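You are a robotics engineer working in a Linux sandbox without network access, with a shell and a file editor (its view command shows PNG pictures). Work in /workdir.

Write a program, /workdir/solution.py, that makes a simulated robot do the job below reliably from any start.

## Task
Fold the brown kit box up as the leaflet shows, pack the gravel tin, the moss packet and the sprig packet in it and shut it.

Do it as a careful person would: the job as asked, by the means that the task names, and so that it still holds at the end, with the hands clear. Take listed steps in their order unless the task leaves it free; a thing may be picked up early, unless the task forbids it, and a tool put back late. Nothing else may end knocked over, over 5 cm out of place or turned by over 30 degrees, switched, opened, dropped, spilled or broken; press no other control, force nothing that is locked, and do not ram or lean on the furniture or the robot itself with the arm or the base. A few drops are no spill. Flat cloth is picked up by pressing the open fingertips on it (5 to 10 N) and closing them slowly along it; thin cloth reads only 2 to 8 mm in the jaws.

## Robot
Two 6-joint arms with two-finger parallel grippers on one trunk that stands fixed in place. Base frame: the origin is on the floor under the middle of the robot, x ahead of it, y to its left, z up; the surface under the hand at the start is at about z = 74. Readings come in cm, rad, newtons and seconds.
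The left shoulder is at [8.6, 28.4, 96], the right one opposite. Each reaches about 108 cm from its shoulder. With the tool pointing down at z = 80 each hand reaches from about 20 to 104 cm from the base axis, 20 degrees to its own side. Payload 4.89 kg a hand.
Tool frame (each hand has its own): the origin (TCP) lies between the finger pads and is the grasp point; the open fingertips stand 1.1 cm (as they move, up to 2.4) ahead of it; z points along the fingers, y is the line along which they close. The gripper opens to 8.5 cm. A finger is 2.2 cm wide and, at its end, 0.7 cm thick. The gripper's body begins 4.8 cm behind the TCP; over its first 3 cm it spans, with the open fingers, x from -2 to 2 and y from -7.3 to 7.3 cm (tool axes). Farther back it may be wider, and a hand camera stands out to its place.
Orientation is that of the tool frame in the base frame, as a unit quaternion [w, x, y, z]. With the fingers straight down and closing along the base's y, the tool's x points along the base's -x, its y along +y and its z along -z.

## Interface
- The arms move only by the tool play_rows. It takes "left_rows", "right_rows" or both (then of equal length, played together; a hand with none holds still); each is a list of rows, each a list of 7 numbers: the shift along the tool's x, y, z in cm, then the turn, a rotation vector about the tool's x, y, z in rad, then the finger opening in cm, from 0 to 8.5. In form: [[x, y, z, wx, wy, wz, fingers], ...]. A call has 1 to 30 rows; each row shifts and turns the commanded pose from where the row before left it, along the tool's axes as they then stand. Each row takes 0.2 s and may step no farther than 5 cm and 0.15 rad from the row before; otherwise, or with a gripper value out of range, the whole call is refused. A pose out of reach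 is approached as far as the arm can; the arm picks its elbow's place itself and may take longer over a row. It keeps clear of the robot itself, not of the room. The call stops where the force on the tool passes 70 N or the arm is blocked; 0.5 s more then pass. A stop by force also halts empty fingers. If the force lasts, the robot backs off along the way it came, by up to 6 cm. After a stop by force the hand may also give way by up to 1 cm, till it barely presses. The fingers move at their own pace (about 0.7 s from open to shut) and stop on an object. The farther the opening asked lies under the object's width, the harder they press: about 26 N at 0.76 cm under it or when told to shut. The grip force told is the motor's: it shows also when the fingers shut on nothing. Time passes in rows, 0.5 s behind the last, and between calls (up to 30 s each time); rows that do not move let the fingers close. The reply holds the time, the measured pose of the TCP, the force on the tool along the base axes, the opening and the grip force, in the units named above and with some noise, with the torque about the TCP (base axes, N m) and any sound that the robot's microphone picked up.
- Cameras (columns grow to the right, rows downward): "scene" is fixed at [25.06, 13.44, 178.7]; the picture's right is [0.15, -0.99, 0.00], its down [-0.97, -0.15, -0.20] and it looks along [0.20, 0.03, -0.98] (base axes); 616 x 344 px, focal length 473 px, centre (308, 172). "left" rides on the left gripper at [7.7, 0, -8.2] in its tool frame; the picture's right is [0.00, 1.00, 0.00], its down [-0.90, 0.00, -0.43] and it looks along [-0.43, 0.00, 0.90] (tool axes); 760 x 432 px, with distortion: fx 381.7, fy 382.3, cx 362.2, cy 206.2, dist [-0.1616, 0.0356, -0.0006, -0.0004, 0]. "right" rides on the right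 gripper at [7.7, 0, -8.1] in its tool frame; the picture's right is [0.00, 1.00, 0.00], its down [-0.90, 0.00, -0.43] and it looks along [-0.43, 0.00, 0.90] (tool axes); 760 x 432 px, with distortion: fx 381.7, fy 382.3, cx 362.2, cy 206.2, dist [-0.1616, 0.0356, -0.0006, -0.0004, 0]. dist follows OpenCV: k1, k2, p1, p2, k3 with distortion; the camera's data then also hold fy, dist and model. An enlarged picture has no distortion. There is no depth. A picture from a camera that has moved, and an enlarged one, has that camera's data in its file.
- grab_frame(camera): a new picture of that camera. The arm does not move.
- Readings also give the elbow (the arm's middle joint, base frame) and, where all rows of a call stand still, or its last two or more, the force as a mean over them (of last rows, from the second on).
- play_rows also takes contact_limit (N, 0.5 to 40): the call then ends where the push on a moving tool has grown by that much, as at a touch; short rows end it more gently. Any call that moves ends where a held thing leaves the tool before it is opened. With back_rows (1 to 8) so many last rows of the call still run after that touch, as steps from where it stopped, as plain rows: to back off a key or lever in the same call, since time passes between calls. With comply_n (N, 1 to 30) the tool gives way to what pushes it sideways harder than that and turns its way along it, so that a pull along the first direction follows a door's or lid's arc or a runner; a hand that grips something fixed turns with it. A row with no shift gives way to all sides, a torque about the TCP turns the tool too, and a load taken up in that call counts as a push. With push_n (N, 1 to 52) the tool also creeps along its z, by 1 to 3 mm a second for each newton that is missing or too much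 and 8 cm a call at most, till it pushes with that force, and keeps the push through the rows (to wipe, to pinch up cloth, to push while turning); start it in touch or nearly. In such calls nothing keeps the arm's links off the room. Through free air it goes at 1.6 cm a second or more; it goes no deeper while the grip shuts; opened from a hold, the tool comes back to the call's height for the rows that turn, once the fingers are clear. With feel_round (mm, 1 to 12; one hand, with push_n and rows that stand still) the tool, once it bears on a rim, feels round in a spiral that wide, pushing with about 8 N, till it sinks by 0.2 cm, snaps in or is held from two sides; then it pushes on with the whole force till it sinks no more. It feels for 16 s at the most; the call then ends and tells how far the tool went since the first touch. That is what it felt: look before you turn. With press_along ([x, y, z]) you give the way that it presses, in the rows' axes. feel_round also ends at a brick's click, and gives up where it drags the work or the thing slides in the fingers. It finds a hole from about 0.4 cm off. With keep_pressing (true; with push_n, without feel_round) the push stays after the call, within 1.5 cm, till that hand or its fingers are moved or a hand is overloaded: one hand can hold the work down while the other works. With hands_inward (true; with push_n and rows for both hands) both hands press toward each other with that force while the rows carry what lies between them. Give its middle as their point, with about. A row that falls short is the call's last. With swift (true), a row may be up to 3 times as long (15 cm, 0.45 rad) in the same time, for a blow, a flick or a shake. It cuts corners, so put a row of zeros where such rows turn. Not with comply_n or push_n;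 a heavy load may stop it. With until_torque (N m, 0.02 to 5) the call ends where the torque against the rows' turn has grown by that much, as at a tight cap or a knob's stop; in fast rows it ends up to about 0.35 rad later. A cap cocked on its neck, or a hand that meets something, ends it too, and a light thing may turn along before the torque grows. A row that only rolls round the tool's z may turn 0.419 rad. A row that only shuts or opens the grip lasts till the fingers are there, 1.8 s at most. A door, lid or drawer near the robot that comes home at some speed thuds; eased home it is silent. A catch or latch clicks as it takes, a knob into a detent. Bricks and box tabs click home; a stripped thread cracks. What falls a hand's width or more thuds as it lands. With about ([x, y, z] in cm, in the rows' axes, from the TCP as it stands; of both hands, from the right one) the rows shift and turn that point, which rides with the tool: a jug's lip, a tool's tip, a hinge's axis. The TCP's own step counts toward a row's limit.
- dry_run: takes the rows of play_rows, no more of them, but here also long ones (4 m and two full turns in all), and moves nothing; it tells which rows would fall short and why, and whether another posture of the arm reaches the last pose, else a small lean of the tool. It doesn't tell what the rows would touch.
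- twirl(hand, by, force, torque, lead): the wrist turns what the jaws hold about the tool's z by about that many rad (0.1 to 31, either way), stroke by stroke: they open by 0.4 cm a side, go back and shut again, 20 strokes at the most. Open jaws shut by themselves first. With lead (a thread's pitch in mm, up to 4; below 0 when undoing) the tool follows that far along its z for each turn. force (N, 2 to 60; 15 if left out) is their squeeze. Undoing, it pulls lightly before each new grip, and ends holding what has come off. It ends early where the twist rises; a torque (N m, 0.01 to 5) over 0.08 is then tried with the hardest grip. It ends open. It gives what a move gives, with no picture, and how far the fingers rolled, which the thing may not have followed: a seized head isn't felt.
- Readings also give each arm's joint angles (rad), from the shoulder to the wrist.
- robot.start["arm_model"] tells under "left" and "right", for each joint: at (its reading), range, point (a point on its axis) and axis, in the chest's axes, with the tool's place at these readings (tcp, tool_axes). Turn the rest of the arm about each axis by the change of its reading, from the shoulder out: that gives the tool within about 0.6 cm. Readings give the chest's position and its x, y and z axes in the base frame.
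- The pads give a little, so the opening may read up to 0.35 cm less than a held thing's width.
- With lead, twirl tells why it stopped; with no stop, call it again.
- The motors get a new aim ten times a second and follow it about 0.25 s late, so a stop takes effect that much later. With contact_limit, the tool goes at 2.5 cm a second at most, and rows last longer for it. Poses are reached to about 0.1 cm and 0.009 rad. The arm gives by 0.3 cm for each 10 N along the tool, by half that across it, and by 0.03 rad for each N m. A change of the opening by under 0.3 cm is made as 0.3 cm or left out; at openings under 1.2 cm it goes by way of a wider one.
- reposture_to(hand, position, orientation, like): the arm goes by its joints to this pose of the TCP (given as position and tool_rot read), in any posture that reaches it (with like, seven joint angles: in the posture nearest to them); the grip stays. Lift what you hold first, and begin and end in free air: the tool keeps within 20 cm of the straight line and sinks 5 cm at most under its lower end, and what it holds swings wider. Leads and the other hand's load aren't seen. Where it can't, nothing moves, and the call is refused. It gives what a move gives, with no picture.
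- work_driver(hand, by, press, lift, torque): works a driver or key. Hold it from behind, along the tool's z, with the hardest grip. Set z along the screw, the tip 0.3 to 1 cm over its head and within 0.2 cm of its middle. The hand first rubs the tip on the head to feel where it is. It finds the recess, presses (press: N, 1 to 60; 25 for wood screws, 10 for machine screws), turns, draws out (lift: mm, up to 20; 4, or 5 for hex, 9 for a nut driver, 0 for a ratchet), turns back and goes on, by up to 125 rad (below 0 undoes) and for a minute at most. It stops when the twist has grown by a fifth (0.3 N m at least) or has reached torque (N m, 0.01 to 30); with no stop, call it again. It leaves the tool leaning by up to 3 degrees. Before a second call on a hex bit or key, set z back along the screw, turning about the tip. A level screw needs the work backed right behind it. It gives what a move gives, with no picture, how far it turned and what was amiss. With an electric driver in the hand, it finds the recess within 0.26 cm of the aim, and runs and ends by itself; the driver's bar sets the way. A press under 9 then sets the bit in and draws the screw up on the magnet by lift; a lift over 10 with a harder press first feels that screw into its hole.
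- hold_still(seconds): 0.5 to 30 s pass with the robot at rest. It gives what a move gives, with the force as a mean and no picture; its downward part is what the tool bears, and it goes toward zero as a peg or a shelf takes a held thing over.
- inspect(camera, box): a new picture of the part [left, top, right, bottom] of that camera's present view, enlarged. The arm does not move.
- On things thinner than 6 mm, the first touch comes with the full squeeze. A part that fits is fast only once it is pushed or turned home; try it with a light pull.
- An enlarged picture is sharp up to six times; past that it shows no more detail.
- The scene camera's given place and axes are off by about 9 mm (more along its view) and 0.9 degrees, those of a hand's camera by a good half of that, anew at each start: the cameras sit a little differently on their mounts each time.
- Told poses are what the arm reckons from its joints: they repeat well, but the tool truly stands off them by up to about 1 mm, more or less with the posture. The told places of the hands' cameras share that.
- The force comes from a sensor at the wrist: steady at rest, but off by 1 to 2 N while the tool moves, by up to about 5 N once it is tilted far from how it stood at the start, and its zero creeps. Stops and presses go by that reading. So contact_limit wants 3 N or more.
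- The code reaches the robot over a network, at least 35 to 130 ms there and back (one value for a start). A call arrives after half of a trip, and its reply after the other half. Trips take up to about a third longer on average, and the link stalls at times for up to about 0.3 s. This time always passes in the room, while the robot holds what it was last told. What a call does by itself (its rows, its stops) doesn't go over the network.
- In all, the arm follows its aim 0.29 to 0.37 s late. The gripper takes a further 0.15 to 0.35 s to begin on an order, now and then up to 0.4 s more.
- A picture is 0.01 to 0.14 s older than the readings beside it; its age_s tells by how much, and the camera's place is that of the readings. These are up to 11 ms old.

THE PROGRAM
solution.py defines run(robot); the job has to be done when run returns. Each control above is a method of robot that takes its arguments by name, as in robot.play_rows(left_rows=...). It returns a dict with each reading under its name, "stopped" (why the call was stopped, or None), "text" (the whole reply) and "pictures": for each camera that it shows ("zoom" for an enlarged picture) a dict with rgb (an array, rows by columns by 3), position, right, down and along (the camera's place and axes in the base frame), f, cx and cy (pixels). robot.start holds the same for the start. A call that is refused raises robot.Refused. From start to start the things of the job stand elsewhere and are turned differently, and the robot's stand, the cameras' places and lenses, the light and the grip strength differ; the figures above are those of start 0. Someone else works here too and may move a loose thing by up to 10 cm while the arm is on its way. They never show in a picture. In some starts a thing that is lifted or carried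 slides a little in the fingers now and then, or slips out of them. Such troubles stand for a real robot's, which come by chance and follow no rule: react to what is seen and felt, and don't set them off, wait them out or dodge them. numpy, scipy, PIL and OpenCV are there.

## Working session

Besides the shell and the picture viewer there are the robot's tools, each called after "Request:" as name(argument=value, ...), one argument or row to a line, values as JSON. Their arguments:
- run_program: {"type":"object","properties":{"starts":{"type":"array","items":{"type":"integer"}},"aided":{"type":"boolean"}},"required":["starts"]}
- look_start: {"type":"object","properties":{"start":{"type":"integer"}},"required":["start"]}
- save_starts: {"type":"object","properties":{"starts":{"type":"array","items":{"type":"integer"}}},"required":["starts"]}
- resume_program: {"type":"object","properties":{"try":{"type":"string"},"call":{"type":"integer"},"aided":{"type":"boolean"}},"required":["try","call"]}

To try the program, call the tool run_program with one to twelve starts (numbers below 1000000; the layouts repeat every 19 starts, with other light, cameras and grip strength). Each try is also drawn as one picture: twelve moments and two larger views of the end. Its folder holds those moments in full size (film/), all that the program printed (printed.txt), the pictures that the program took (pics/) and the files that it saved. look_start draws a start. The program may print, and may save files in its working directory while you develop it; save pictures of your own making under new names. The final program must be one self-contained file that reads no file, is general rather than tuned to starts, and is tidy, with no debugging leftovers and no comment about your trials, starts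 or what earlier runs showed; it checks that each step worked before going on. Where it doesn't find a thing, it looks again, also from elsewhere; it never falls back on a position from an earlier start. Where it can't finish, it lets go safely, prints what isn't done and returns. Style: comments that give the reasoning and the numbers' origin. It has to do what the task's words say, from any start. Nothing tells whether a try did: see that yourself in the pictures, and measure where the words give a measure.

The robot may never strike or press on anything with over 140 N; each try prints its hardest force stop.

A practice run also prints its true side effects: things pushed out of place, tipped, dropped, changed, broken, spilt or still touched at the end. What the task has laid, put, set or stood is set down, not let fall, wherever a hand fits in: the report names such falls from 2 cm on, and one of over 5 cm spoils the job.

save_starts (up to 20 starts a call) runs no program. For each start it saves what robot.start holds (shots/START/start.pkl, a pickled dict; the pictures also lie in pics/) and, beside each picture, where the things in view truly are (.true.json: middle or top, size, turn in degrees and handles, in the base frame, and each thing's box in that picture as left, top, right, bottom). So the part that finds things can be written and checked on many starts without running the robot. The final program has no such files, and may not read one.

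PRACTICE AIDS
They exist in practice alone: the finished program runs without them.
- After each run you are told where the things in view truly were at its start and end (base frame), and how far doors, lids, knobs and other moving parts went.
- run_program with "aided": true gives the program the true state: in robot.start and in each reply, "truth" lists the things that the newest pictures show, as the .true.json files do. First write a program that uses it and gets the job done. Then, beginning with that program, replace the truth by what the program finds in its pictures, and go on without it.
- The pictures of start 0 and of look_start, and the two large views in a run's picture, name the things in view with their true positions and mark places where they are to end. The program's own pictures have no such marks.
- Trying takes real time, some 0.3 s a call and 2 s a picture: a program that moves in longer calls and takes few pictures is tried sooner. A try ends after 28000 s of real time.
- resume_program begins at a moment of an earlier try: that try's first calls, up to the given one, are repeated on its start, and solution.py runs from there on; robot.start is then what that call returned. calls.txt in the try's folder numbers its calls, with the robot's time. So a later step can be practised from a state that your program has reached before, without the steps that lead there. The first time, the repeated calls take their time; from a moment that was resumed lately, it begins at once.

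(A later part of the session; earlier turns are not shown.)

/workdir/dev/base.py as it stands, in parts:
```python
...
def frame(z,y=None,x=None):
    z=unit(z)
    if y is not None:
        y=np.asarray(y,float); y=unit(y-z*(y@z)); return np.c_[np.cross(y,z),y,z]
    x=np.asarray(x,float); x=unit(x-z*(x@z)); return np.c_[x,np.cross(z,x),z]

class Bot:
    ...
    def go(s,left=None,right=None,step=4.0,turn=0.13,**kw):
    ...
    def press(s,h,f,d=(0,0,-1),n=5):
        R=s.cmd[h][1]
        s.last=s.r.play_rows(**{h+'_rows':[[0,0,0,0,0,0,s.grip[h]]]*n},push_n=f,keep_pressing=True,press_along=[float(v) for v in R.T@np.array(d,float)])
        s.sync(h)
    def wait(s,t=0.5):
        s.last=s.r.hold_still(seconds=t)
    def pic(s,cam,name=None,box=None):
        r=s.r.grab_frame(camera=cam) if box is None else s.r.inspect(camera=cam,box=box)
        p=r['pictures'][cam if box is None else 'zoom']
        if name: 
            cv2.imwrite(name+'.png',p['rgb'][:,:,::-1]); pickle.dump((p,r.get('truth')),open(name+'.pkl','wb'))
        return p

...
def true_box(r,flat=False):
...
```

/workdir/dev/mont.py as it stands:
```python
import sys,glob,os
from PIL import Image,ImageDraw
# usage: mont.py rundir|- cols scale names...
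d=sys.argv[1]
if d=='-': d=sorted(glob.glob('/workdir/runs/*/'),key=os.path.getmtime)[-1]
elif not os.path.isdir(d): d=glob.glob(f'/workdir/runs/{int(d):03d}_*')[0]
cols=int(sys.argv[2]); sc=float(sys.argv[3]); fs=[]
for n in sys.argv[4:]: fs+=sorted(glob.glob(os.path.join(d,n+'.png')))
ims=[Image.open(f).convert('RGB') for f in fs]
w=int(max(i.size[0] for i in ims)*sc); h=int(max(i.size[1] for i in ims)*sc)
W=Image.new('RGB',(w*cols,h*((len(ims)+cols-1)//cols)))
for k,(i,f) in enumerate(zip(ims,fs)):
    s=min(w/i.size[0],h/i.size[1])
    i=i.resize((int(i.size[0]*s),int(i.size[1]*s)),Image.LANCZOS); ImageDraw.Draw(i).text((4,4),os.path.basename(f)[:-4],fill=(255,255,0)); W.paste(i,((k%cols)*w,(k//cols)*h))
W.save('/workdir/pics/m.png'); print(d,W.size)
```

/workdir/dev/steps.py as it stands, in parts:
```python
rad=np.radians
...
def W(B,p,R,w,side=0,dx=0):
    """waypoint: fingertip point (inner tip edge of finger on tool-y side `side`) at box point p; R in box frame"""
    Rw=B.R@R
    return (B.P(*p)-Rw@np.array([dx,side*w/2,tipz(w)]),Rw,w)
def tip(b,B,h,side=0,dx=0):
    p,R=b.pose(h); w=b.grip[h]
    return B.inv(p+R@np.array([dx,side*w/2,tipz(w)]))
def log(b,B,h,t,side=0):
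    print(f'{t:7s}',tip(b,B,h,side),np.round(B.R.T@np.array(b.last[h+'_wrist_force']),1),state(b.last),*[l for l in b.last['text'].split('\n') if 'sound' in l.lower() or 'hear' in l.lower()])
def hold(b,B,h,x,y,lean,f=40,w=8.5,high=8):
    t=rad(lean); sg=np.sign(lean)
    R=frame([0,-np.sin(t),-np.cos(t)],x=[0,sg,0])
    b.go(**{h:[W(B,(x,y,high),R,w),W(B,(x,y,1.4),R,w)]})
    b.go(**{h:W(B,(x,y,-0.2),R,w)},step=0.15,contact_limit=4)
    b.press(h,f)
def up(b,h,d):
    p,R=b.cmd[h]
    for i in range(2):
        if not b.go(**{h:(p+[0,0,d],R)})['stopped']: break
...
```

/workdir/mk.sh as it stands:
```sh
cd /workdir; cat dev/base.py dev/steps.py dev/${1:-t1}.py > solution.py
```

```bash
cd /workdir && cat > dev/t2.py <<'EOF'
def pusher(B,x,c,n,lean=0,rho=0.5):
    t=rad(lean); R=frame([0,np.sin(t),-np.cos(t)],x=[0,-1,0])
    n=np.array(n); ux=R[1:,0]; uz=R[1:,2]
    q=np.array(c)+(0.15+rho)*n+0.6*np.tanh(4*n@ux)*ux+rho*uz
    return W(B,(x,q[0],q[1]),R,0)
def liftside(b,B,h,sx,X,hy,r,top,pre):
    """lift a panel hinged at y=hy by its edge x=sx*X, r (signed) from the hinge"""
    R0=frame([0,0,-1],x=[0,np.sign(r),0]); o=np.array([sx,0,0.]); side=int(np.sign(R0[:,1]@o))
    def w(x,a,z=0):
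        R=Rot.from_rotvec(np.array([0,sx,0])*rad(5+min(a,40)/4)).as_matrix()@R0
        a=rad(a)
        return W(B,(sx*x,hy+r*np.cos(a),z+abs(r)*np.sin(a)),R,8.5,side)
    b.go(**{h:[w(X+0.7,0,9),w(X+0.7,0,0.6)]})
    b.go(**{h:w(X+0.7,0,-0.3)},step=0.1,contact_limit=3)
    z=max(tip(b,B,h,side)[2],-0.08)
    F0=np.array(b.last[h+'_wrist_force'])
    push=lambda:(B.R.T@(np.array(b.last[h+'_wrist_force'])-F0))@o
    x=X-0.4
    b.go(**{h:[w(X+0.6,0,z-0.15),w(x,0,z-0.15)]},step=0.2)
    for i in range(4):
        log(b,B,h,f'pre{x:.2f}',side)
        if abs(push()-pre)<1: break
        x-=np.clip((pre-push())/14,-0.4,0.4); b.go(**{h:w(x,0,z-0.15)},step=0.15)
    for a in np.arange(10,top+1,10):
        b.go(**{h:[w(x,a,z) for a in [a-7.5,a-5,a-2.5,a]]},step=0.5); log(b,B,h,f'l{a}',side)
    b.go(**{h:[w(X+1.5,top,z),w(X+1.5,top,z+6)]},step=1.5); log(b,B,h,'out',side)
def run(robot):
    b=Bot(robot); b.grip['left']=3.5; b.pic('scene'); b.wait(); B=true_box(b.last); h='right'
    up(b,'left',3); hold(b,B,'left',0,3,30,w=8.5,high=3)
    b.pic('scene'); B=true_box(b.last)
    liftside(b,B,h,1,8.75,-9.65,-8.5,60,7)
    b.pic('scene','s0')
    H=np.array([-9.65,0.15])
    def fw(a,r=9.5,gap=0):
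        a=rad(a); n=np.array([-np.sin(a),-np.cos(a)])
        return pusher(B,0,H+r*np.array([-np.cos(a),np.sin(a)])+gap*n,n,30)
    R=fw(0)[1]; R=B.R.T@R
    b.go(right=[W(B,(0,-23,12),R,0),W(B,(0,-22.5,2.7),R,0),W(B,(0,-19.5,2.7),R,0)]); log(b,B,h,'under')
    for a in range(45,91,15):
        b.go(right=[fw(x) for x in (a-10,a-5,a)],step=1); log(b,B,h,f'fw{a}')
    b.pic('scene','s1'); b.pic('left','s1l')
EOF
sh mk.sh t2
```

```text
(no output)
```

Request:
resume_program(
  try="020_start0",
  call=39,
  aided=true,
)

```text
start 0: the program ran to its end; ended at 158 s after 30 calls; force stops 0; side effects: refill is still touched; picture: runs/022_start0/film.png
truly, at the start (base frame, cm): brown kit box middle [42.5, 22.5, 74.1], turned -8.0 degrees; gravel tin middle [48.6, -15.0, 75.0], turned -128.0 degrees; brown kit box inside top [42.5, 22.7, 74.3], turned -8.0 degrees; moss packet middle [36.6, -18.9, 75.0], turned 28.0 degrees; sprig packet middle [67.0, -2.5, 75.0], turned -123.0 degrees; leaflet middle [77.9, 28.3, 87.3], turned -91.0 degrees; brown kit box right lid wing middle [56.8, 45.1, 74.1], turned to 0.0 degrees (shut 90.0, open 0.0); brown kit box right back ear middle [56.0, 32.9, 74.1], turned to 0.0 degrees (shut 90.0, open 0.0); brown kit box lid middle [46.0, 46.4, 74.1], turned to 0.0 degrees (shut 90.0, open 0.0); brown kit box back wall middle [44.3, 34.7, 74.1], turned to -0.0 degrees (shut 90.0, open 0.0); brown kit box right side middle [54.2, 20.8, 74.1], turned to 0.0 degrees (shut 90.0, open 0.0); brown kit box lid flap middle [47.7, 57.6, 74.1], turned to 0.0 degrees (shut 90.0, open 0.0); brown kit box right front ear middle [52.4, 8.6, 74.1], turned to -0.0 degrees (shut 90.0, open 0.0); brown kit box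 left lid wing middle [35.4, 48.3, 74.1], turned to 0.0 degrees (shut 90.0, open 0.0); brown kit box left back ear middle [32.6, 36.4, 74.1], turned to 0.0 degrees (shut 90.0, open 0.0); brown kit box inner wall middle [39.8, 4.4, 74.1], turned to -0.0 degrees (shut 90.0, open 0.0)
truly, at the end (base frame, cm): brown kit box middle [42.5, 22.8, 74.1], turned -9.0 degrees; gravel tin middle [48.6, -15.0, 75.0], turned -128.0 degrees; brown kit box inside top [42.6, 22.9, 74.3], turned -9.0 degrees; moss packet middle [36.6, -18.9, 75.0], turned 28.0 degrees; sprig packet middle [67.0, -2.5, 75.0], turned -123.0 degrees; brown kit box back wall middle [44.6, 34.9, 74.2], turned to 0.3 degrees (shut 90.0, open 0.0); brown kit box wall top middle [40.1, 7.8, 75.3], turned to -0.9 degrees (shut 90.0, open 0.0); brown kit box front wall middle [40.5, 10.7, 74.7], turned to 11.9 degrees (shut 90.0, open 0.0); brown kit box right front ear middle [47.9, 12.4, 77.4], turned to 89.8 degrees (shut 90.0, open 0.0); brown kit box left side middle [33.0, 24.3, 76.7], turned to 77.7 degrees (shut 90.0, open 0.0); brown kit box right side middle [52.2, 21.2, 76.7], turned to 76.2 degrees (shut 90.0, open 0.0); brown kit box left front ear middle [34.2, 14.4, 77.4], turned to 83.9 degrees (shut 90.0, open 0.0); brown kit box inner wall middle [39.6, 4.9, 75.9], turned to -0.6 degrees (shut 90.0, open 0.0); brown kit box left back ear middle [35.0, 36.4, 76.7], turned to -0.2 degrees (shut 90.0, open 0.0); brown kit box right back ear middle [54.2, 33.2, 76.7], turned to 0.1 degrees (shut 90.0, open 0.0); brown kit box lid middle [46.5, 46.6, 74.2], turned to -0.3 degrees (shut 90.0, open 0.0)
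truly, parts that move: brown kit box right lid wing turns from 90 (shut) to 0 (open) degrees: 0 at the start, 0 to 0 on the way, -0 at the end; brown kit box right back ear turns from 90 (shut) to 0 (open) degrees: 0 at the start, 0 to 0.1 on the way, 0.1 at the end; brown kit box lid turns from 90 (shut) to 0 (open) degrees: 0 at the start, -0.4 to 0 on the way, -0.3 at the end; brown kit box back wall turns from 90 (shut) to 0 (open) degrees: -0 at the start, -0 to 0.4 on the way, 0.3 at the end; brown kit box right side turns from 90 (shut) to 0 (open) degrees: 0 at the start, 0 to 76.3 on the way, 76.2 at the end; brown kit box lid flap turns from 90 (shut) to 0 (open) degrees: 0 at the start, 0 to 0 on the way, 0 at the end; brown kit box right front ear turns from 90 (shut) to 0 (open) degrees: -0 at the start, -0 to 89.8 on the way, 89.8 at the end; brown kit box left lid wing turns from 90 (shut) to 0 (open) degrees: 0 at the start, 0 to 0 on the way, 0 at the end
STOPPED stopped in row 1 (left hand): the held thing left the tool; the commanded pose is now the measured one
pre8.35 [  8.63 -18.03   0.01] [ 7.9 -0.4  2.3] LS=78 RS=76 LFE=84 RFE=90 WT=1 | [42.6, 22.7, 74.1] -9 t0
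pre8.47 [  8.63 -18.04   0.01] [3.4 0.  3.7] LS=78 RS=76 LFE=84 RFE=90 WT=1 | [42.6, 22.7, 74.1] -9 t0
pre8.27 [  8.6  -18.04   0.01] [ 8.8 -0.7  2.4] LS=78 RS=76 LFE=84 RFE=90 WT=1 | [42.6, 22.7, 74.1] -9 t0
pre8.45 [  8.6  -18.03   0.01] [ 3.8 -0.3  3.7] LS=78 RS=76 LFE=84 RFE=90 WT=1 | [42.6, 22.7, 74.1] -9 t0
l10     [  8.47 -17.94   1.35] [ 5.5  0.8 -2.5] LS=78 RS=76 LFE=84 RFE=90 FW=10 WT=1 | [42.5, 22.7, 74.1] -9 t0
l20     [  8.42 -17.57   2.77] [ 6.7  0.3 -3.6] LS=78 RS=76 LFE=84 RFE=90 FW=20 WT=3 IW=1 | [42.5, 22.7, 74.1] -9 t0
l30     [  8.4  -16.96   4.14] [ 6.1  0.9 -3.5] LS=78 RS=76 LFE=84 RFE=90 FW=31 WT=3 IW=1 | [42.5, 22.7, 74.1] -9 t0
l40     [  8.38 -16.11   5.35] [ 4.6 -1.9 -2. ] LS=78 RS=76 LFE=84 RFE=90 FW=42 WT=3 IW=2 | [42.5, 22.7, 74.1] -9 t0
l50     [  8.22 -15.07   6.45] [-0.1 -0.5 -0.8] LS=78 RS=76 LFE=84 RFE=90 FW=15 WT=1 IW=1 | [42.5, 22.7, 74.1] -9 t0
l60     [  8.28 -13.79   7.31] [-0.7 -0.3 -0.6] LS=78 RS=76 LFE=84 RFE=90 FW=15 WT=1 IW=1 | [42.5, 22.7, 74.1] -9 t0
out     [ 10.25 -13.88  13.31] [-0.4 -0.2 -0.7] LS=78 RS=76 LFE=84 RFE=90 FW=15 WT=1 IW=1 | [42.5, 22.7, 74.1] -9 t0
under   [ -0.11 -19.41   2.67] [ 1.  -0.4 -0.2] LS=78 RS=76 LFE=84 RFE=90 FW=10 WT=-1 IW=-1 | [42.5, 22.8, 74.1] -9 t0
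fw45    [ -0.06 -17.     5.65] [ 1.2 -0.4 -0.1] LS=78 RS=76 LFE=84 RFE=90 FW=12 WT=-1 IW=-1 | [42.5, 22.8, 74.1] -9 t0
fw60    [  0.01 -15.17   7.23] [ 0.7 -0.4 -0.4] LS=78 RS=76 LFE=84 RFE=90 FW=12 WT=-1 IW=-1 | [42.5, 22.8, 74.1] -9 t0
fw75    [  0.02 -12.93   8.35] [ 0.9 -0.4 -0.1] LS=78 RS=76 LFE=84 RFE=90 FW=12 WT=-1 IW=-1 | [42.5, 22.8, 74.1] -9 t0
fw90    [  0.05 -10.46   8.79] [ 0.6 -0.7 -0.1] LS=78 RS=76 LFE=84 RFE=90 FW=12 WT=-1 IW=-1 | [42.5, 22.8, 74.1] -9 t0
```

```bash
cd /workdir && python3 - <<'EOF'
s=open('dev/t2.py').read()
i=s.index('def run(robot)')
open('dev/steps.py','a').write(s[:i])
EOF
cat > dev/t2.py <<'EOF'
def run(robot):
    b=Bot(robot); b.pic('scene'); b.wait(); B=true_box(b.last); h='right'
    H=np.array([-9.65,0.15])
    def fw(a,r=9.7,gap=0):
        a=rad(a); n=np.array([-np.sin(a),-np.cos(a)])
        return pusher(B,0,H+r*np.array([-np.cos(a),np.sin(a)])+gap*n,n,35)
    R=fw(0)[1]; R=B.R.T@R
    b.go(right=[W(B,(0,-23,12),R,0),W(B,(0,-22.5,0.9),R,0),W(B,(0,-20,0.9),R,0)]); log(b,B,h,'under')
    for a in range(30,91,15):
        b.go(right=[fw(x) for x in (a-10,a-5,a)],step=1); log(b,B,h,f'fw{a}')
    b.pic('scene','s1'); b.pic('left','s1l')
    def iw(f,s=3.8,lean=0):
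        f=rad(f); n=np.array([-np.cos(f),np.sin(f)])
        c=np.array([-9.65,5.46])+0.67*np.array([np.sin(f/2),np.cos(f/2)])+s*np.array([np.sin(f),np.cos(f)])
        return pusher(B,0,c,n,lean)
    for f in range(15,166,15):
        b.go(right=[iw(x,lean=max(0,35-x/2)) for x in (f-10,f-5,f)],step=1); log(b,B,h,f'iw{f}')
        if f in (45,90,135,165): b.pic('left',f's2l{f:03d}')
EOF
sh mk.sh t2; tail -12 runs/022_start0/calls.txt
```

```text
58 143.6 s play_rows
59 145.1 s play_rows
60 146.5 s play_rows
61 148.6 s play_rows
62 148.6 s grab_frame
63 151.1 s play_rows
64 152.7 s play_rows
65 154.9 s play_rows
66 156.1 s play_rows
67 157.4 s play_rows
68 157.4 s grab_frame
69 157.5 s grab_frame
```

Request:
resume_program(
  try="022_start0",
  call=62,
  aided=true,
)

```text
start 0: the program ran to its end; ended at 174 s after 25 calls; force stops 2, the hardest at 85 N; side effects: refill is still touched; refill inner is still touched; picture: runs/023_start0/film.png
truly, at the start (base frame, cm): brown kit box middle [42.5, 22.5, 74.1], turned -8.0 degrees; gravel tin middle [48.6, -15.0, 75.0], turned -128.0 degrees; brown kit box inside top [42.5, 22.7, 74.3], turned -8.0 degrees; moss packet middle [36.6, -18.9, 75.0], turned 28.0 degrees; sprig packet middle [67.0, -2.5, 75.0], turned -123.0 degrees; leaflet middle [77.9, 28.3, 87.3], turned -91.0 degrees; brown kit box right lid wing middle [56.8, 45.1, 74.1], turned to 0.0 degrees (shut 90.0, open 0.0); brown kit box right back ear middle [56.0, 32.9, 74.1], turned to 0.0 degrees (shut 90.0, open 0.0); brown kit box lid middle [46.0, 46.4, 74.1], turned to 0.0 degrees (shut 90.0, open 0.0); brown kit box back wall middle [44.3, 34.7, 74.1], turned to -0.0 degrees (shut 90.0, open 0.0); brown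 kit box right side middle [54.2, 20.8, 74.1], turned to 0.0 degrees (shut 90.0, open 0.0); brown kit box lid flap middle [47.7, 57.6, 74.1], turned to 0.0 degrees (shut 90.0, open 0.0); brown kit box right front ear middle [52.4, 8.6, 74.1], turned to -0.0 degrees (shut 90.0, open 0.0); brown kit box left lid wing middle [35.4, 48.3, 74.1], turned to 0.0 degrees (shut 90.0, open 0.0); brown kit box left back ear middle [32.6, 36.4, 74.1], turned to 0.0 degrees (shut 90.0, open 0.0); brown kit box inner wall middle [39.8, 4.4, 74.1], turned to -0.0 degrees (shut 90.0, open 0.0)
truly, at the end (base frame, cm): brown kit box middle [42.7, 22.9, 74.1], turned -9.0 degrees; brown kit box inside top [42.7, 23.1, 74.3], turned -9.0 degrees; moss packet middle [36.6, -18.9, 75.0], turned 28.0 degrees; sprig packet middle [67.0, -2.5, 75.0], turned -123.0 degrees; brown kit box inner wall middle [41.8, 17.2, 80.0], turned to 39.1 degrees (shut 90.0, open 0.0); brown kit box wall top middle [41.3, 14.4, 79.6], turned to 38.7 degrees (shut 90.0, open 0.0); brown kit box front wall middle [41.2, 13.8, 76.8], turned to 98.4 degrees (shut 90.0, open 0.0); brown kit box back wall middle [44.7, 35.1, 74.1], turned to 0.0 degrees (shut 90.0, open 0.0); brown kit box right front ear middle [49.3, 14.5, 77.2], turned to 135.1 degrees (shut 90.0, open 0.0); brown kit box left front ear middle [33.8, 17.1, 77.2], turned to 135.1 degrees (shut 90.0, open 0.0); brown kit box right side middle [52.4, 21.4, 76.7], turned to 75.2 degrees (shut 90.0, open 0.0); brown kit box left side middle [33.0, 24.5, 76.7], turned to 75.1 degrees (shut 90.0, open 0.0); brown kit box right back ear middle [54.4, 33.4, 76.7], turned to 0.1 degrees (shut 90.0, open 0.0); brown kit box left back ear middle [35.0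, 36.6, 76.7], turned to -0.2 degrees (shut 90.0, open 0.0); brown kit box lid middle [46.6, 46.8, 74.2], turned to -0.0 degrees (shut 90.0, open 0.0); brown kit box right lid wing middle [57.3, 45.4, 74.2], turned to -0.0 degrees (shut 90.0, open 0.0)
truly, parts that move: brown kit box right lid wing turns from 90 (shut) to 0 (open) degrees: 0 at the start, 0 to 0 on the way, -0 at the end; brown kit box right back ear turns from 90 (shut) to 0 (open) degrees: 0 at the start, 0 to 0.1 on the way, 0.1 at the end; brown kit box lid turns from 90 (shut) to 0 (open) degrees: 0 at the start, -0.4 to 0 on the way, -0 at the end; brown kit box back wall turns from 90 (shut) to 0 (open) degrees: -0 at the start, -0 to 0.4 on the way, 0 at the end; brown kit box right side turns from 90 (shut) to 0 (open) degrees: 0 at the start, 0 to 76.3 on the way, 75.2 at the end; brown kit box lid flap turns from 90 (shut) to 0 (open) degrees: 0 at the start, 0 to 0 on the way, 0 at the end; brown kit box right front ear turns from 90 (shut) to 0 (open) degrees: -0 at the start, -0 to 136.5 on the way, 135.1 at the end; brown kit box left lid wing turns from 90 (shut) to 0 (open) degrees: 0 at the start, 0 to 0 on the way, 0 at the end
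under   [ -0.05 -19.94   0.88] [ 0.9 -1.6 -0.1] LS=78 RS=76 LFE=84 RFE=90 FW=16 WT=1 IW=1 | [42.5, 22.8, 74.1] -9 t0
fw30    [ -0.04 -18.54   3.68] [ 1.3 -1.  -1. ] LS=78 RS=76 LFE=84 RFE=90 FW=31 WT=3 IW=3 | [42.5, 22.8, 74.1] -9 t0
fw45    [ -0.02 -17.12   5.78] [ 1.2 -1.6 -0.4] LS=78 RS=76 LFE=84 RFE=90 FW=41 WT=6 IW=5 | [42.5, 22.8, 74.1] -9 t0
fw60    [  0.02 -15.19   7.43] [ 0.8 -2.  -1.5] LS=78 RS=76 LFE=84 RFE=90 FW=56 WT=6 IW=5 | [42.5, 22.8, 74.1] -9 t0
fw75    [  0.08 -12.92   8.6 ] [ 1.1 -2.2 -1.1] LS=78 RS=76 LFE=84 RFE=90 FW=72 WT=6 IW=5 | [42.6, 22.8, 74.1] -9 t0
fw90    [  0.09 -10.45   9.1 ] [ 1.3 -1.9 -0.6] LS=77 RS=76 LFE=89 RFE=90 FW=87 WT=6 IW=5 | [42.6, 22.8, 74.1] -9 t0
iw15    [ 0.09 -9.47  9.24] [ 0.6 -2.2 -0.4] LS=77 RS=76 LFE=97 RFE=97 FW=92 WT=7 IW=6 | [42.6, 22.8, 74.1] -9 t0
iw30    [ 0.09 -8.5   9.12] [ 0.3 -3.7 -0.1] LS=77 RS=76 LFE=110 RFE=110 FW=94 WT=12 IW=10 | [42.6, 22.8, 74.1] -9 t0
iw45    [ 0.08 -7.6   8.76] [ 0.5 -3.5  2.1] LS=75 RS=75 LFE=123 RFE=123 FW=97 WT=19 IW=13 | [42.6, 22.8, 74.1] -9 t0
iw60    [ 0.1  -6.84  8.18] [-1.1 -2.3  3.3] LS=73 RS=75 LFE=123 RFE=126 FW=97 WT=32 IW=13 | [42.6, 22.8, 74.1] -9 t0
iw75    [ 0.08 -6.12  7.3 ] [ 1.1 -3.   3. ] LS=72 RS=74 LFE=123 RFE=128 FW=98 WT=46 IW=13 | [42.6, 22.8, 74.1] -9 t0
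iw90    [ 0.1  -5.61  6.79] [ -1.7 -15.1  17. ] LS=73 RS=73 LFE=128 RFE=135 FW=100 WT=44 IW=22 | [42.6, 22.8, 74.1] -9 t0
iw105   [ 0.19 -5.17  6.51] [ -2.2 -24.4  33.1] LS=74 RS=72 LFE=130 RFE=134 FW=100 WT=38 IW=34 | [42.6, 22.8, 74.1] -9 t0
iw120   [ 0.2  -5.08  6.3 ] [ -3.6 -26.1  51.5] LS=74 RS=73 LFE=132 RFE=135 FW=100 WT=36 IW=39 | [42.6, 22.8, 74.1] -9 t0
iw135   [ 0.18 -5.07  6.15] [ -6.6 -19.4  66.7] LS=75 RS=74 LFE=134 RFE=136 FW=100 WT=34 IW=43 | [42.6, 22.8, 74.1] -9 t0
STOPPED stopped in row 2 (right hand): the force on the tool passed its limit at 73 N (the readings are from after the stop); the commanded pose is now the measured one
iw150   [ 0.25 -4.99  6.28] [-0.4 -3.4  5.1] LS=75 RS=74 LFE=134 RFE=135 FW=99 WT=38 IW=39 | [42.7, 22.9, 74.1] -9 t0
STOPPED stopped in row 6 (right hand): the force on the tool passed its limit at 85 N (the readings are from after the stop); the commanded pose is now the measured one
iw165   [ 0.31 -4.92  6.23] [-2.  -3.3  6. ] LS=75 RS=75 LFE=135 RFE=135 FW=98 WT=39 IW=39 | [42.7, 22.9, 74.1] -9 t0
```

```bash
cd /workdir && python3 dev/mont.py - 2 1 's1l.png' 's2l*.png' 's1.png'
```

```text
Traceback (most recent call last):
  File "/workdir/dev/mont.py", line 10, in <module>
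    w=int(max(i.size[0] for i in ims)*sc); h=int(max(i.size[1] for i in ims)*sc)
          ~~~^^^^^^^^^^^^^^^^^^^^^^^^
ValueError: max() iterable argument is empty
```

View /workdir/pics/m.png

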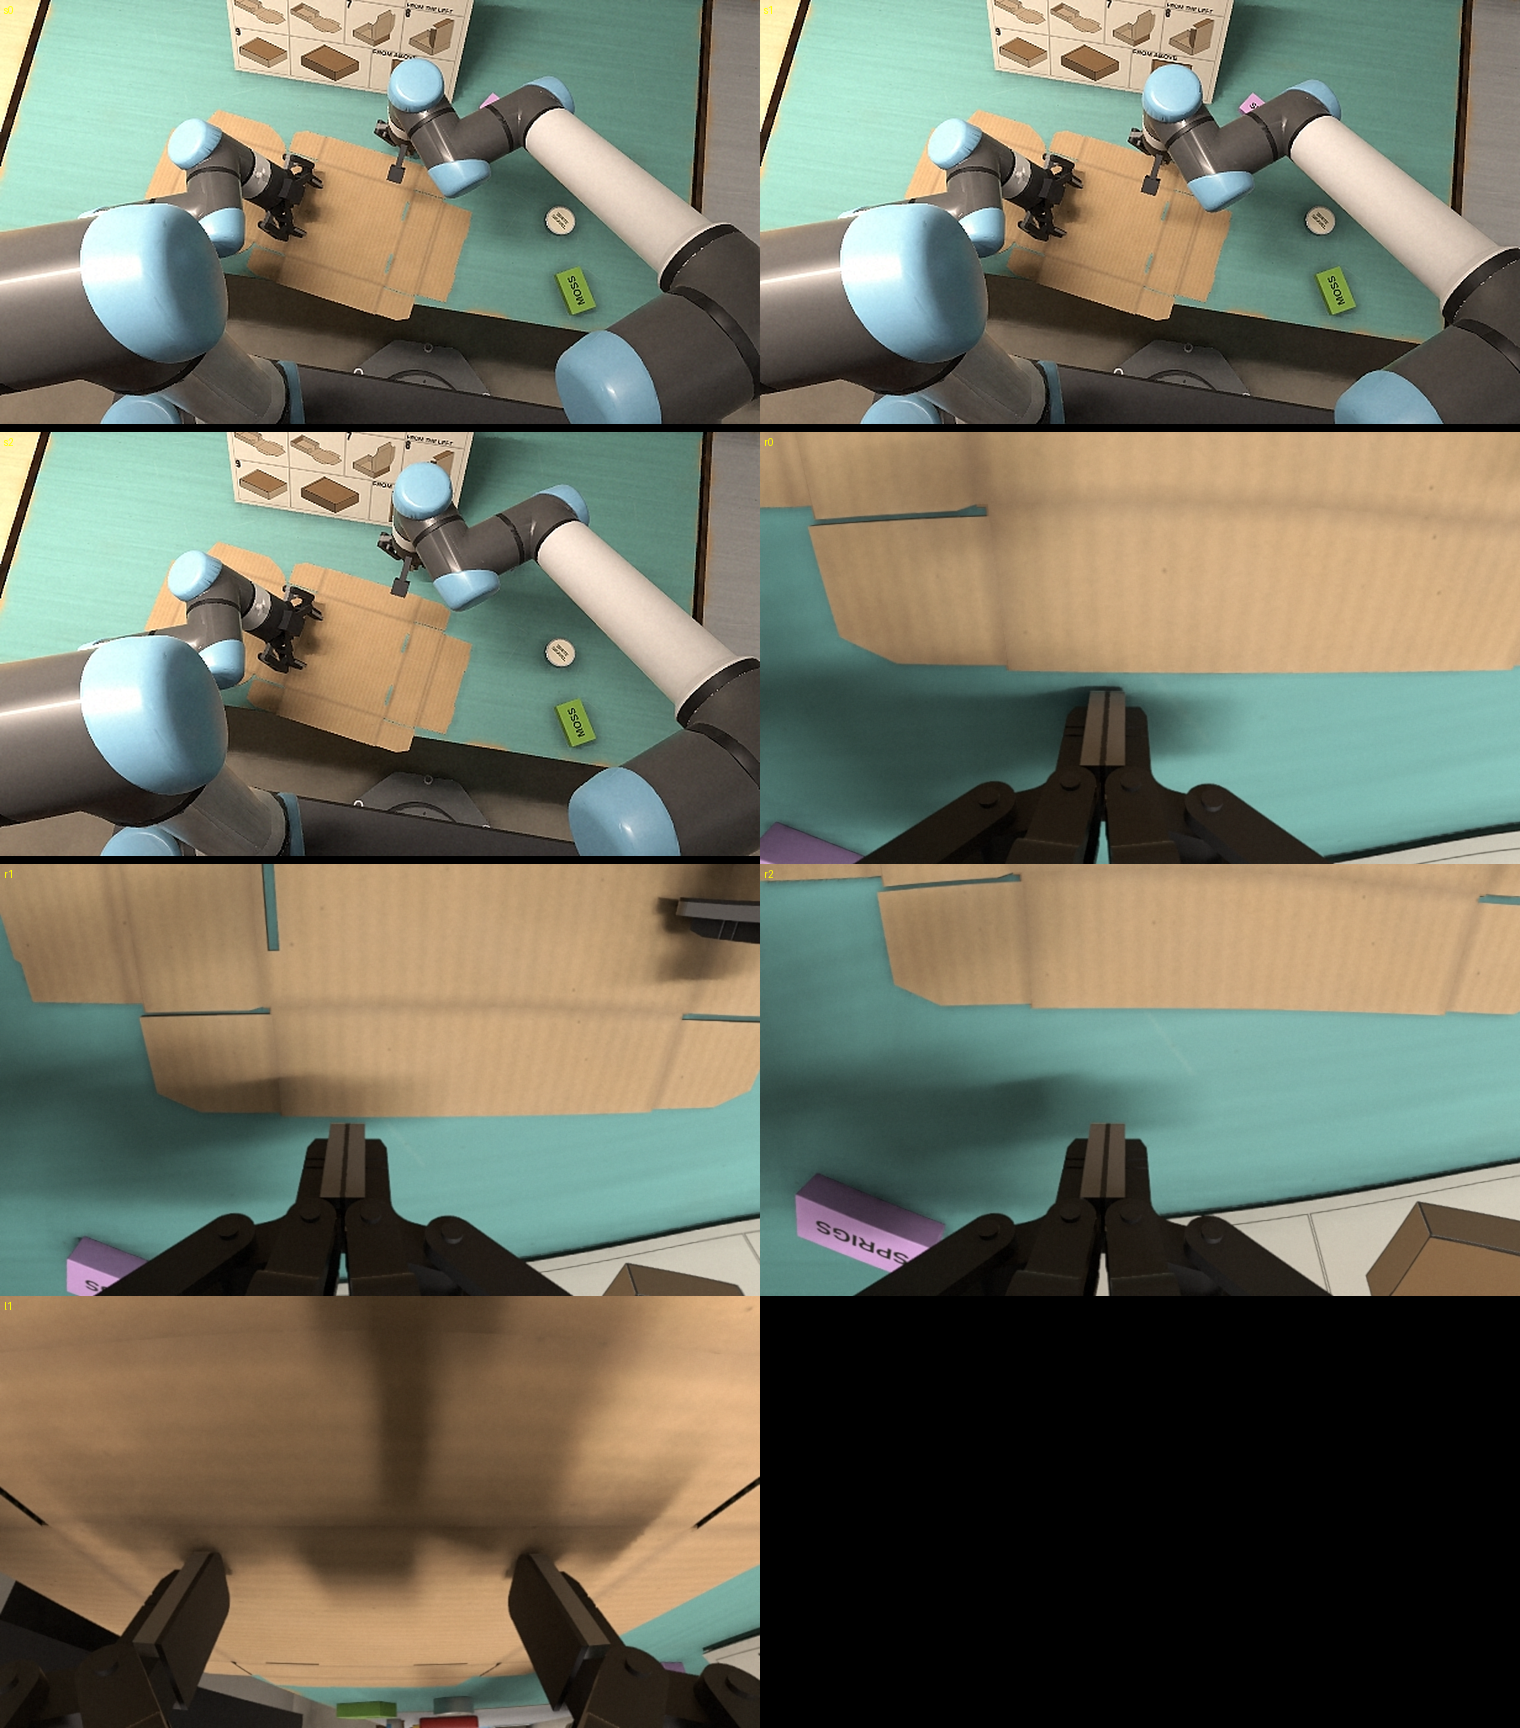

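```bash
cd /workdir && cat dev/mont.py; ls runs/023_start0; python3 dev/mont.py 023 3 0.6 's1l.png' 's2l*.png' 's1.png'
```

```text
import sys,glob,os
from PIL import Image,ImageDraw
# usage: mont.py rundir|- cols scale names...
d=sys.argv[1]
if d=='-': d=sorted(glob.glob('/workdir/runs/*/'),key=os.path.getmtime)[-1]
elif not os.path.isdir(d): d=glob.glob(f'/workdir/runs/{int(d):03d}_*')[0]
cols=int(sys.argv[2]); sc=float(sys.argv[3]); fs=[]
for n in sys.argv[4:]: fs+=sorted(glob.glob(os.path.join(d,n+'.png')))
ims=[Image.open(f).convert('RGB') for f in fs]
w=int(max(i.size[0] for i in ims)*sc); h=int(max(i.size[1] for i in ims)*sc)
W=Image.new('RGB',(w*cols,h*((len(ims)+cols-1)//cols)))
for k,(i,f) in enumerate(zip(ims,fs)):
    s=min(w/i.size[0],h/i.size[1])
    i=i.resize((int(i.size[0]*s),int(i.size[1]*s)),Image.LANCZOS); ImageDraw.Draw(i).text((4,4),os.path.basename(f)[:-4],fill=(255,255,0)); W.paste(i,((k%cols)*w,(k//cols)*h))
W.save('/workdir/pics/m.png'); print(d,W.size)
calls.txt
film
film.png
pics
printed.txt
s1.pkl
s1.png
s1l.pkl
s1l.png
s2l045.pkl
s2l045.png
s2l090.pkl
s2l090.png
s2l135.pkl
s2l135.png
s2l165.pkl
s2l165.png
solution.pyTraceback (most recent call last):
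  File "/workdir/dev/mont.py", line 10, in <module>
    w=int(max(i.size[0] for i in ims)*sc); h=int(max(i.size[1] for i in ims)*sc)
          ~~~^^^^^^^^^^^^^^^^^^^^^^^^
ValueError: max() iterable argument is empty
```

```bash
cd /workdir && python3 dev/mont.py 023 3 0.6 's1l' 's2l*' 's1'
```

```text
/workdir/runs/023_start0 (1368, 518)
```

View /workdir/pics/m.png

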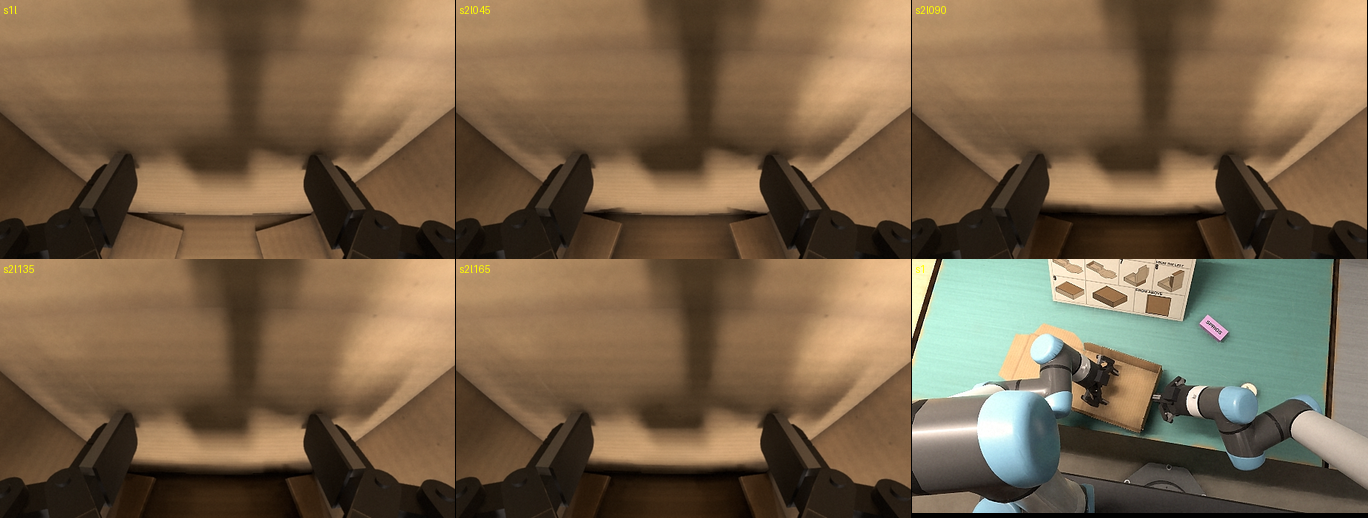

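```bash
cd /workdir
cat > dev/t2.py <<'EOF'
def run(robot):
    b=Bot(robot); b.pic('scene'); b.wait(); B=true_box(b.last); h='right'
    up(b,'left',8)
    t=rad(30); R=frame([0,-np.sin(t),-np.cos(t)],x=[0,1,0]); sx=1
    b.go(left=[W(B,(sx*9.9,2,9),R,4),W(B,(sx*9.9,2,2.3),R,4),W(B,(sx*9.15,2,2.3),R,2.5)])
    b.go(left=W(B,(sx*9.15,2,2.3),R,0)); b.wait(1); log(b,B,'left','pinch')
    b.press('left',15); log(b,B,'left','press')
    b.pic('scene'); B=true_box(b.last)
    H=np.array([-9.65,0.15]); X=2
    def fw(a,r=9.7,gap=0):
        a=rad(a); n=np.array([-np.sin(a),-np.cos(a)])
        return pusher(B,X,H+r*np.array([-np.cos(a),np.sin(a)])+gap*n,n,35)
    R=fw(0)[1]; R=B.R.T@R
    b.go(right=[W(B,(X,-23,12),R,0),W(B,(X,-22.5,0.9),R,0),W(B,(X,-20,0.9),R,0)]); log(b,B,h,'under')
    b.go(right=[fw(x) for x in range(20,91,5)],step=1); log(b,B,h,f'fw90')
    def iw(f,s=3.8,lean=0):
        f=rad(f); n=np.array([-np.cos(f),np.sin(f)])
        c=np.array([-9.65,5.46])+0.67*np.array([np.sin(f/2),np.cos(f/2)])+s*np.array([np.sin(f),np.cos(f)])
        return pusher(B,X,c,n,lean)
    for f in range(15,181,15):
        b.go(right=[iw(x,lean=max(0,35-x/2)) for x in (f-10,f-5,f)],step=1); log(b,B,h,f'iw{f}')
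        if np.linalg.norm(b.last['right_wrist_force'])>30: break
    b.pic('scene','s1')
EOF
sh mk.sh t2
```

```text
(no output)
```

Request:
resume_program(
  try="022_start0",
  call=62,
  aided=true,
)

```text
start 0: the program ran to its end; ended at 179 s after 23 calls; force stops 0; side effects: refill inner is still touched; refill right side is still touched; picture: runs/024_start0/film.png
truly, at the start (base frame, cm): brown kit box middle [42.5, 22.5, 74.1], turned -8.0 degrees; gravel tin middle [48.6, -15.0, 75.0], turned -128.0 degrees; brown kit box inside top [42.5, 22.7, 74.3], turned -8.0 degrees; moss packet middle [36.6, -18.9, 75.0], turned 28.0 degrees; sprig packet middle [67.0, -2.5, 75.0], turned -123.0 degrees; leaflet middle [77.9, 28.3, 87.3], turned -91.0 degrees; brown kit box right lid wing middle [56.8, 45.1, 74.1], turned to 0.0 degrees (shut 90.0, open 0.0); brown kit box right back ear middle [56.0, 32.9, 74.1], turned to 0.0 degrees (shut 90.0, open 0.0); brown kit box lid middle [46.0, 46.4, 74.1], turned to 0.0 degrees (shut 90.0, open 0.0); brown kit box back wall middle [44.3, 34.7, 74.1], turned to -0.0 degrees (shut 90.0, open 0.0); brown kit box right side middle [54.2, 20.8, 74.1], turned to 0.0 degrees (shut 90.0, open 0.0); brown kit box lid flap middle [47.7, 57.6, 74.1], turned to 0.0 degrees (shut 90.0, open 0.0); brown kit box right front ear middle [52.4, 8.6, 74.1], turned to -0.0 degrees (shut 90.0, open 0.0); brown kit box left lid wing middle [35.4, 48.3, 74.1], turned to 0.0 degrees (shut 90.0, open 0.0); brown kit box left back ear middle [32.6, 36.4, 74.1], turned to 0.0 degrees (shut 90.0, open 0.0); brown kit box inner wall middle [39.8, 4.4, 74.1], turned to -0.0 degrees (shut 90.0, open 0.0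)
truly, at the end (base frame, cm): brown kit box middle [42.6, 22.7, 74.1], turned -9.0 degrees; brown kit box inside top [42.6, 22.8, 74.3], turned -9.0 degrees; moss packet middle [36.6, -18.9, 75.0], turned 28.0 degrees; sprig packet middle [67.0, -2.5, 75.0], turned -123.0 degrees; brown kit box inner wall middle [41.2, 14.0, 77.2], turned to 116.8 degrees (shut 90.0, open 0.0); brown kit box front wall middle [41.1, 13.1, 76.8], turned to 90.1 degrees (shut 90.0, open 0.0); brown kit box right side middle [51.6, 21.3, 76.8], turned to 90.0 degrees (shut 90.0, open 0.0); brown kit box wall top middle [41.2, 13.4, 79.6], turned to 57.4 degrees (shut 90.0, open 0.0); brown kit box right front ear middle [47.3, 12.5, 76.8], turned to 89.7 degrees (shut 90.0, open 0.0); brown kit box left front ear middle [34.9, 14.4, 76.9], turned to 89.8 degrees (shut 90.0, open 0.0); brown kit box back wall middle [44.5, 34.8, 74.1], turned to 0.1 degrees (shut 90.0, open 0.0); brown kit box left side middle [33.4, 24.1, 76.8], turned to 87.4 degrees (shut 90.0, open 0.0); brown kit box left back ear middle [35.3, 36.2, 76.8], turned to -0.2 degrees (shut 90.0, open 0.0); brown kit box right lid wing middle [57.0, 45.2, 74.1], turned to 0.0 degrees (shut 90.0, open 0.0); brown kit box lid middle [46.3, 46.5, 74.2], turned to -0.1 degrees (shut 90.0, open 0.0); leaflet middle [77.9, 28.3, 87.3], turned -91.0 degrees
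truly, parts that move: brown kit box right lid wing turns from 90 (shut) to 0 (open) degrees: 0 at the start, 0 to 0 on the way, 0 at the end; brown kit box right back ear turns from 90 (shut) to 0 (open) degrees: 0 at the start, 0 to 0.1 on the way, 0.1 at the end; brown kit box lid turns from 90 (shut) to 0 (open) degrees: 0 at the start, -0.3 to 0 on the way, -0.1 at the end; brown kit box back wall turns from 90 (shut) to 0 (open) degrees: -0 at the start, -0 to 0.3 on the way, 0.1 at the end; brown kit box right side turns from 90 (shut) to 0 (open) degrees: 0 at the start, 0 to 90 on the way, 90 at the end; brown kit box lid flap turns from 90 (shut) to 0 (open) degrees: 0 at the start, 0 to 0 on the way, 0 at the end; brown kit box right front ear turns from 90 (shut) to 0 (open) degrees: -0 at the start, -0 to 115.6 on the way, 89.7 at the end; brown kit box left lid wing turns from 90 (shut) to 0 (open) degrees: 0 at the start, 0 to 0 on the way, -0 at the end
pinch   [9.18 2.07 1.09] [-0.1  1.1 -0.8] LS=78 RS=90 LFE=84 RFE=90 FW=15 WT=1 IW=1 | [42.6, 22.7, 74.2] -9 t0
press   [9.2  2.07 1.08] [-3.3 -0.3 14.3] LS=78 RS=90 LFE=84 RFE=90 FW=15 WT=1 IW=1 | [42.6, 22.7, 74.1] -9 t0
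under   [  1.98 -19.92   0.85] [ 1.2 -0.8  0. ] LS=78 RS=90 LFE=84 RFE=90 FW=16 WT=1 IW=1 | [42.6, 22.7, 74.1] -9 t0
fw90    [  2.03 -10.49   9.15] [ 1.6 -2.2 -0.1] LS=77 RS=90 LFE=89 RFE=90 FW=86 WT=6 IW=5 | [42.6, 22.7, 74.1] -9 t0
iw15    [ 1.99 -9.53  9.25] [ 0.4 -3.  -1.1] LS=77 RS=90 LFE=92 RFE=90 FW=90 WT=9 IW=7 | [42.6, 22.7, 74.1] -9 t0
iw30    [ 2.01 -8.61  9.12] [ 1.7 -4.3  1.2] LS=77 RS=90 LFE=93 RFE=94 FW=91 WT=16 IW=13 | [42.6, 22.7, 74.1] -9 t0
iw45    [ 2.03 -7.69  8.76] [ 1.4 -4.   2.5] LS=77 RS=90 LFE=95 RFE=98 FW=91 WT=29 IW=14 | [42.6, 22.7, 74.1] -9 t0
iw60    [ 2.03 -6.96  8.16] [-0.9 -5.   3.4] LS=78 RS=90 LFE=97 RFE=108 FW=91 WT=32 IW=24 | [42.6, 22.7, 74.1] -9 t0
iw75    [ 2.01 -6.22  7.35] [-0.  -3.1  2.9] LS=80 RS=90 LFE=101 RFE=108 FW=91 WT=47 IW=24 | [42.6, 22.7, 74.1] -9 t0
iw90    [ 2.04 -5.33  6.38] [ 0.3 -2.9  4.8] LS=81 RS=90 LFE=102 RFE=109 FW=91 WT=48 IW=37 | [42.6, 22.7, 74.1] -9 t0
iw105   [ 2.09 -4.79  5.64] [ 0.2 -4.7 11.7] LS=84 RS=90 LFE=103 RFE=116 FW=91 WT=51 IW=44 | [42.6, 22.7, 74.1] -9 t0
iw120   [ 2.04 -4.73  4.48] [0.1 1.  2.7] LS=84 RS=90 LFE=94 RFE=100 FW=91 WT=42 IW=74 | [42.6, 22.7, 74.1] -9 t0
iw135   [ 2.02 -5.06  3.41] [0.1 1.6 7.2] LS=84 RS=90 LFE=92 RFE=90 FW=90 WT=42 IW=90 | [42.6, 22.7, 74.1] -9 t0
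iw150   [ 2.04 -5.61  2.6 ] [0.1 3.2 6.9] LS=85 RS=90 LFE=89 RFE=90 FW=89 WT=45 IW=101 | [42.6, 22.7, 74.1] -9 t0
iw165   [ 2.05 -6.37  2.03] [-0.   6.5  6.6] LS=86 RS=90 LFE=89 RFE=90 FW=89 WT=49 IW=109 | [42.6, 22.7, 74.1] -9 t0
iw180   [ 2.02 -7.4   1.46] [0.2 4.3 3.3] LS=87 RS=90 LFE=90 RFE=90 FW=90 WT=57 IW=116 | [42.6, 22.7, 74.1] -9 t0
```

```bash
cd /workdir
cat > dev/t2.py <<'EOF'
def run(robot):
    b=Bot(robot); b.grip['left']=0; b.grip['right']=0; b.pic('scene'); b.wait(); B=true_box(b.last); h='right'
    R=frame([0,0,-1],x=[0,-1,0]); X=0
    b.go(right=[W(B,(2,-6,2),R,0),W(B,(2,-4,4),R,0),W(B,(2,-4,10),R,0)],step=1.5); log(b,B,h,'free')
    b.pic('scene','s0')
    R=frame([0,0,-1],x=[-1,0,0])
    b.go(right=W(B,(X,-5.5,10),R,6,1))
    def iw(f,s=3.8,w=6):
        f=rad(f); n=np.array([-np.cos(f),np.sin(f)])
        c=np.array([-9.65,5.46])+0.67*np.array([np.sin(f/2),np.cos(f/2)])+s*np.array([np.sin(f),np.cos(f)])+0.15*n
        return W(B,(X,*c),R,w,1)
    b.go(right=[iw(x) for x in range(90,171,10)],step=1); log(b,B,h,'iw170',1)
    for w in (4.5,3,1.8):
        b.go(right=iw(170,w=w),step=0.3); log(b,B,h,f'w{w}',1)
    b.go(right=W(B,(X,-9.32,2.2),R,1.3),step=0.3); log(b,B,h,'w1.3')
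    b.go(right=W(B,(X,-9.32,2.2),R,0),step=0.3); b.wait(1); log(b,B,h,'shut'); print(b.last['right_grip_width'])
    for z in (2.0,1.7,1.4,1.0):
        b.go(right=W(B,(X,-9.32,z),R,0),step=0.1); log(b,B,h,f'z{z}')
    print(b.last['text'])
    b.go(right=[W(B,(X,-9.32,1.3),R,4)]*4); log(b,B,h,'open')
    b.go(right=W(B,(X,-9.32,10),R,4)); log(b,B,h,'up')
    b.pic('scene','s1'); b.pic('right','s2')
EOF
sh mk.sh t2; tail -3 runs/024_start0/calls.txt
```

```text
83 177.8 s play_rows
84 179.1 s play_rows
85 179.1 s grab_frame
```

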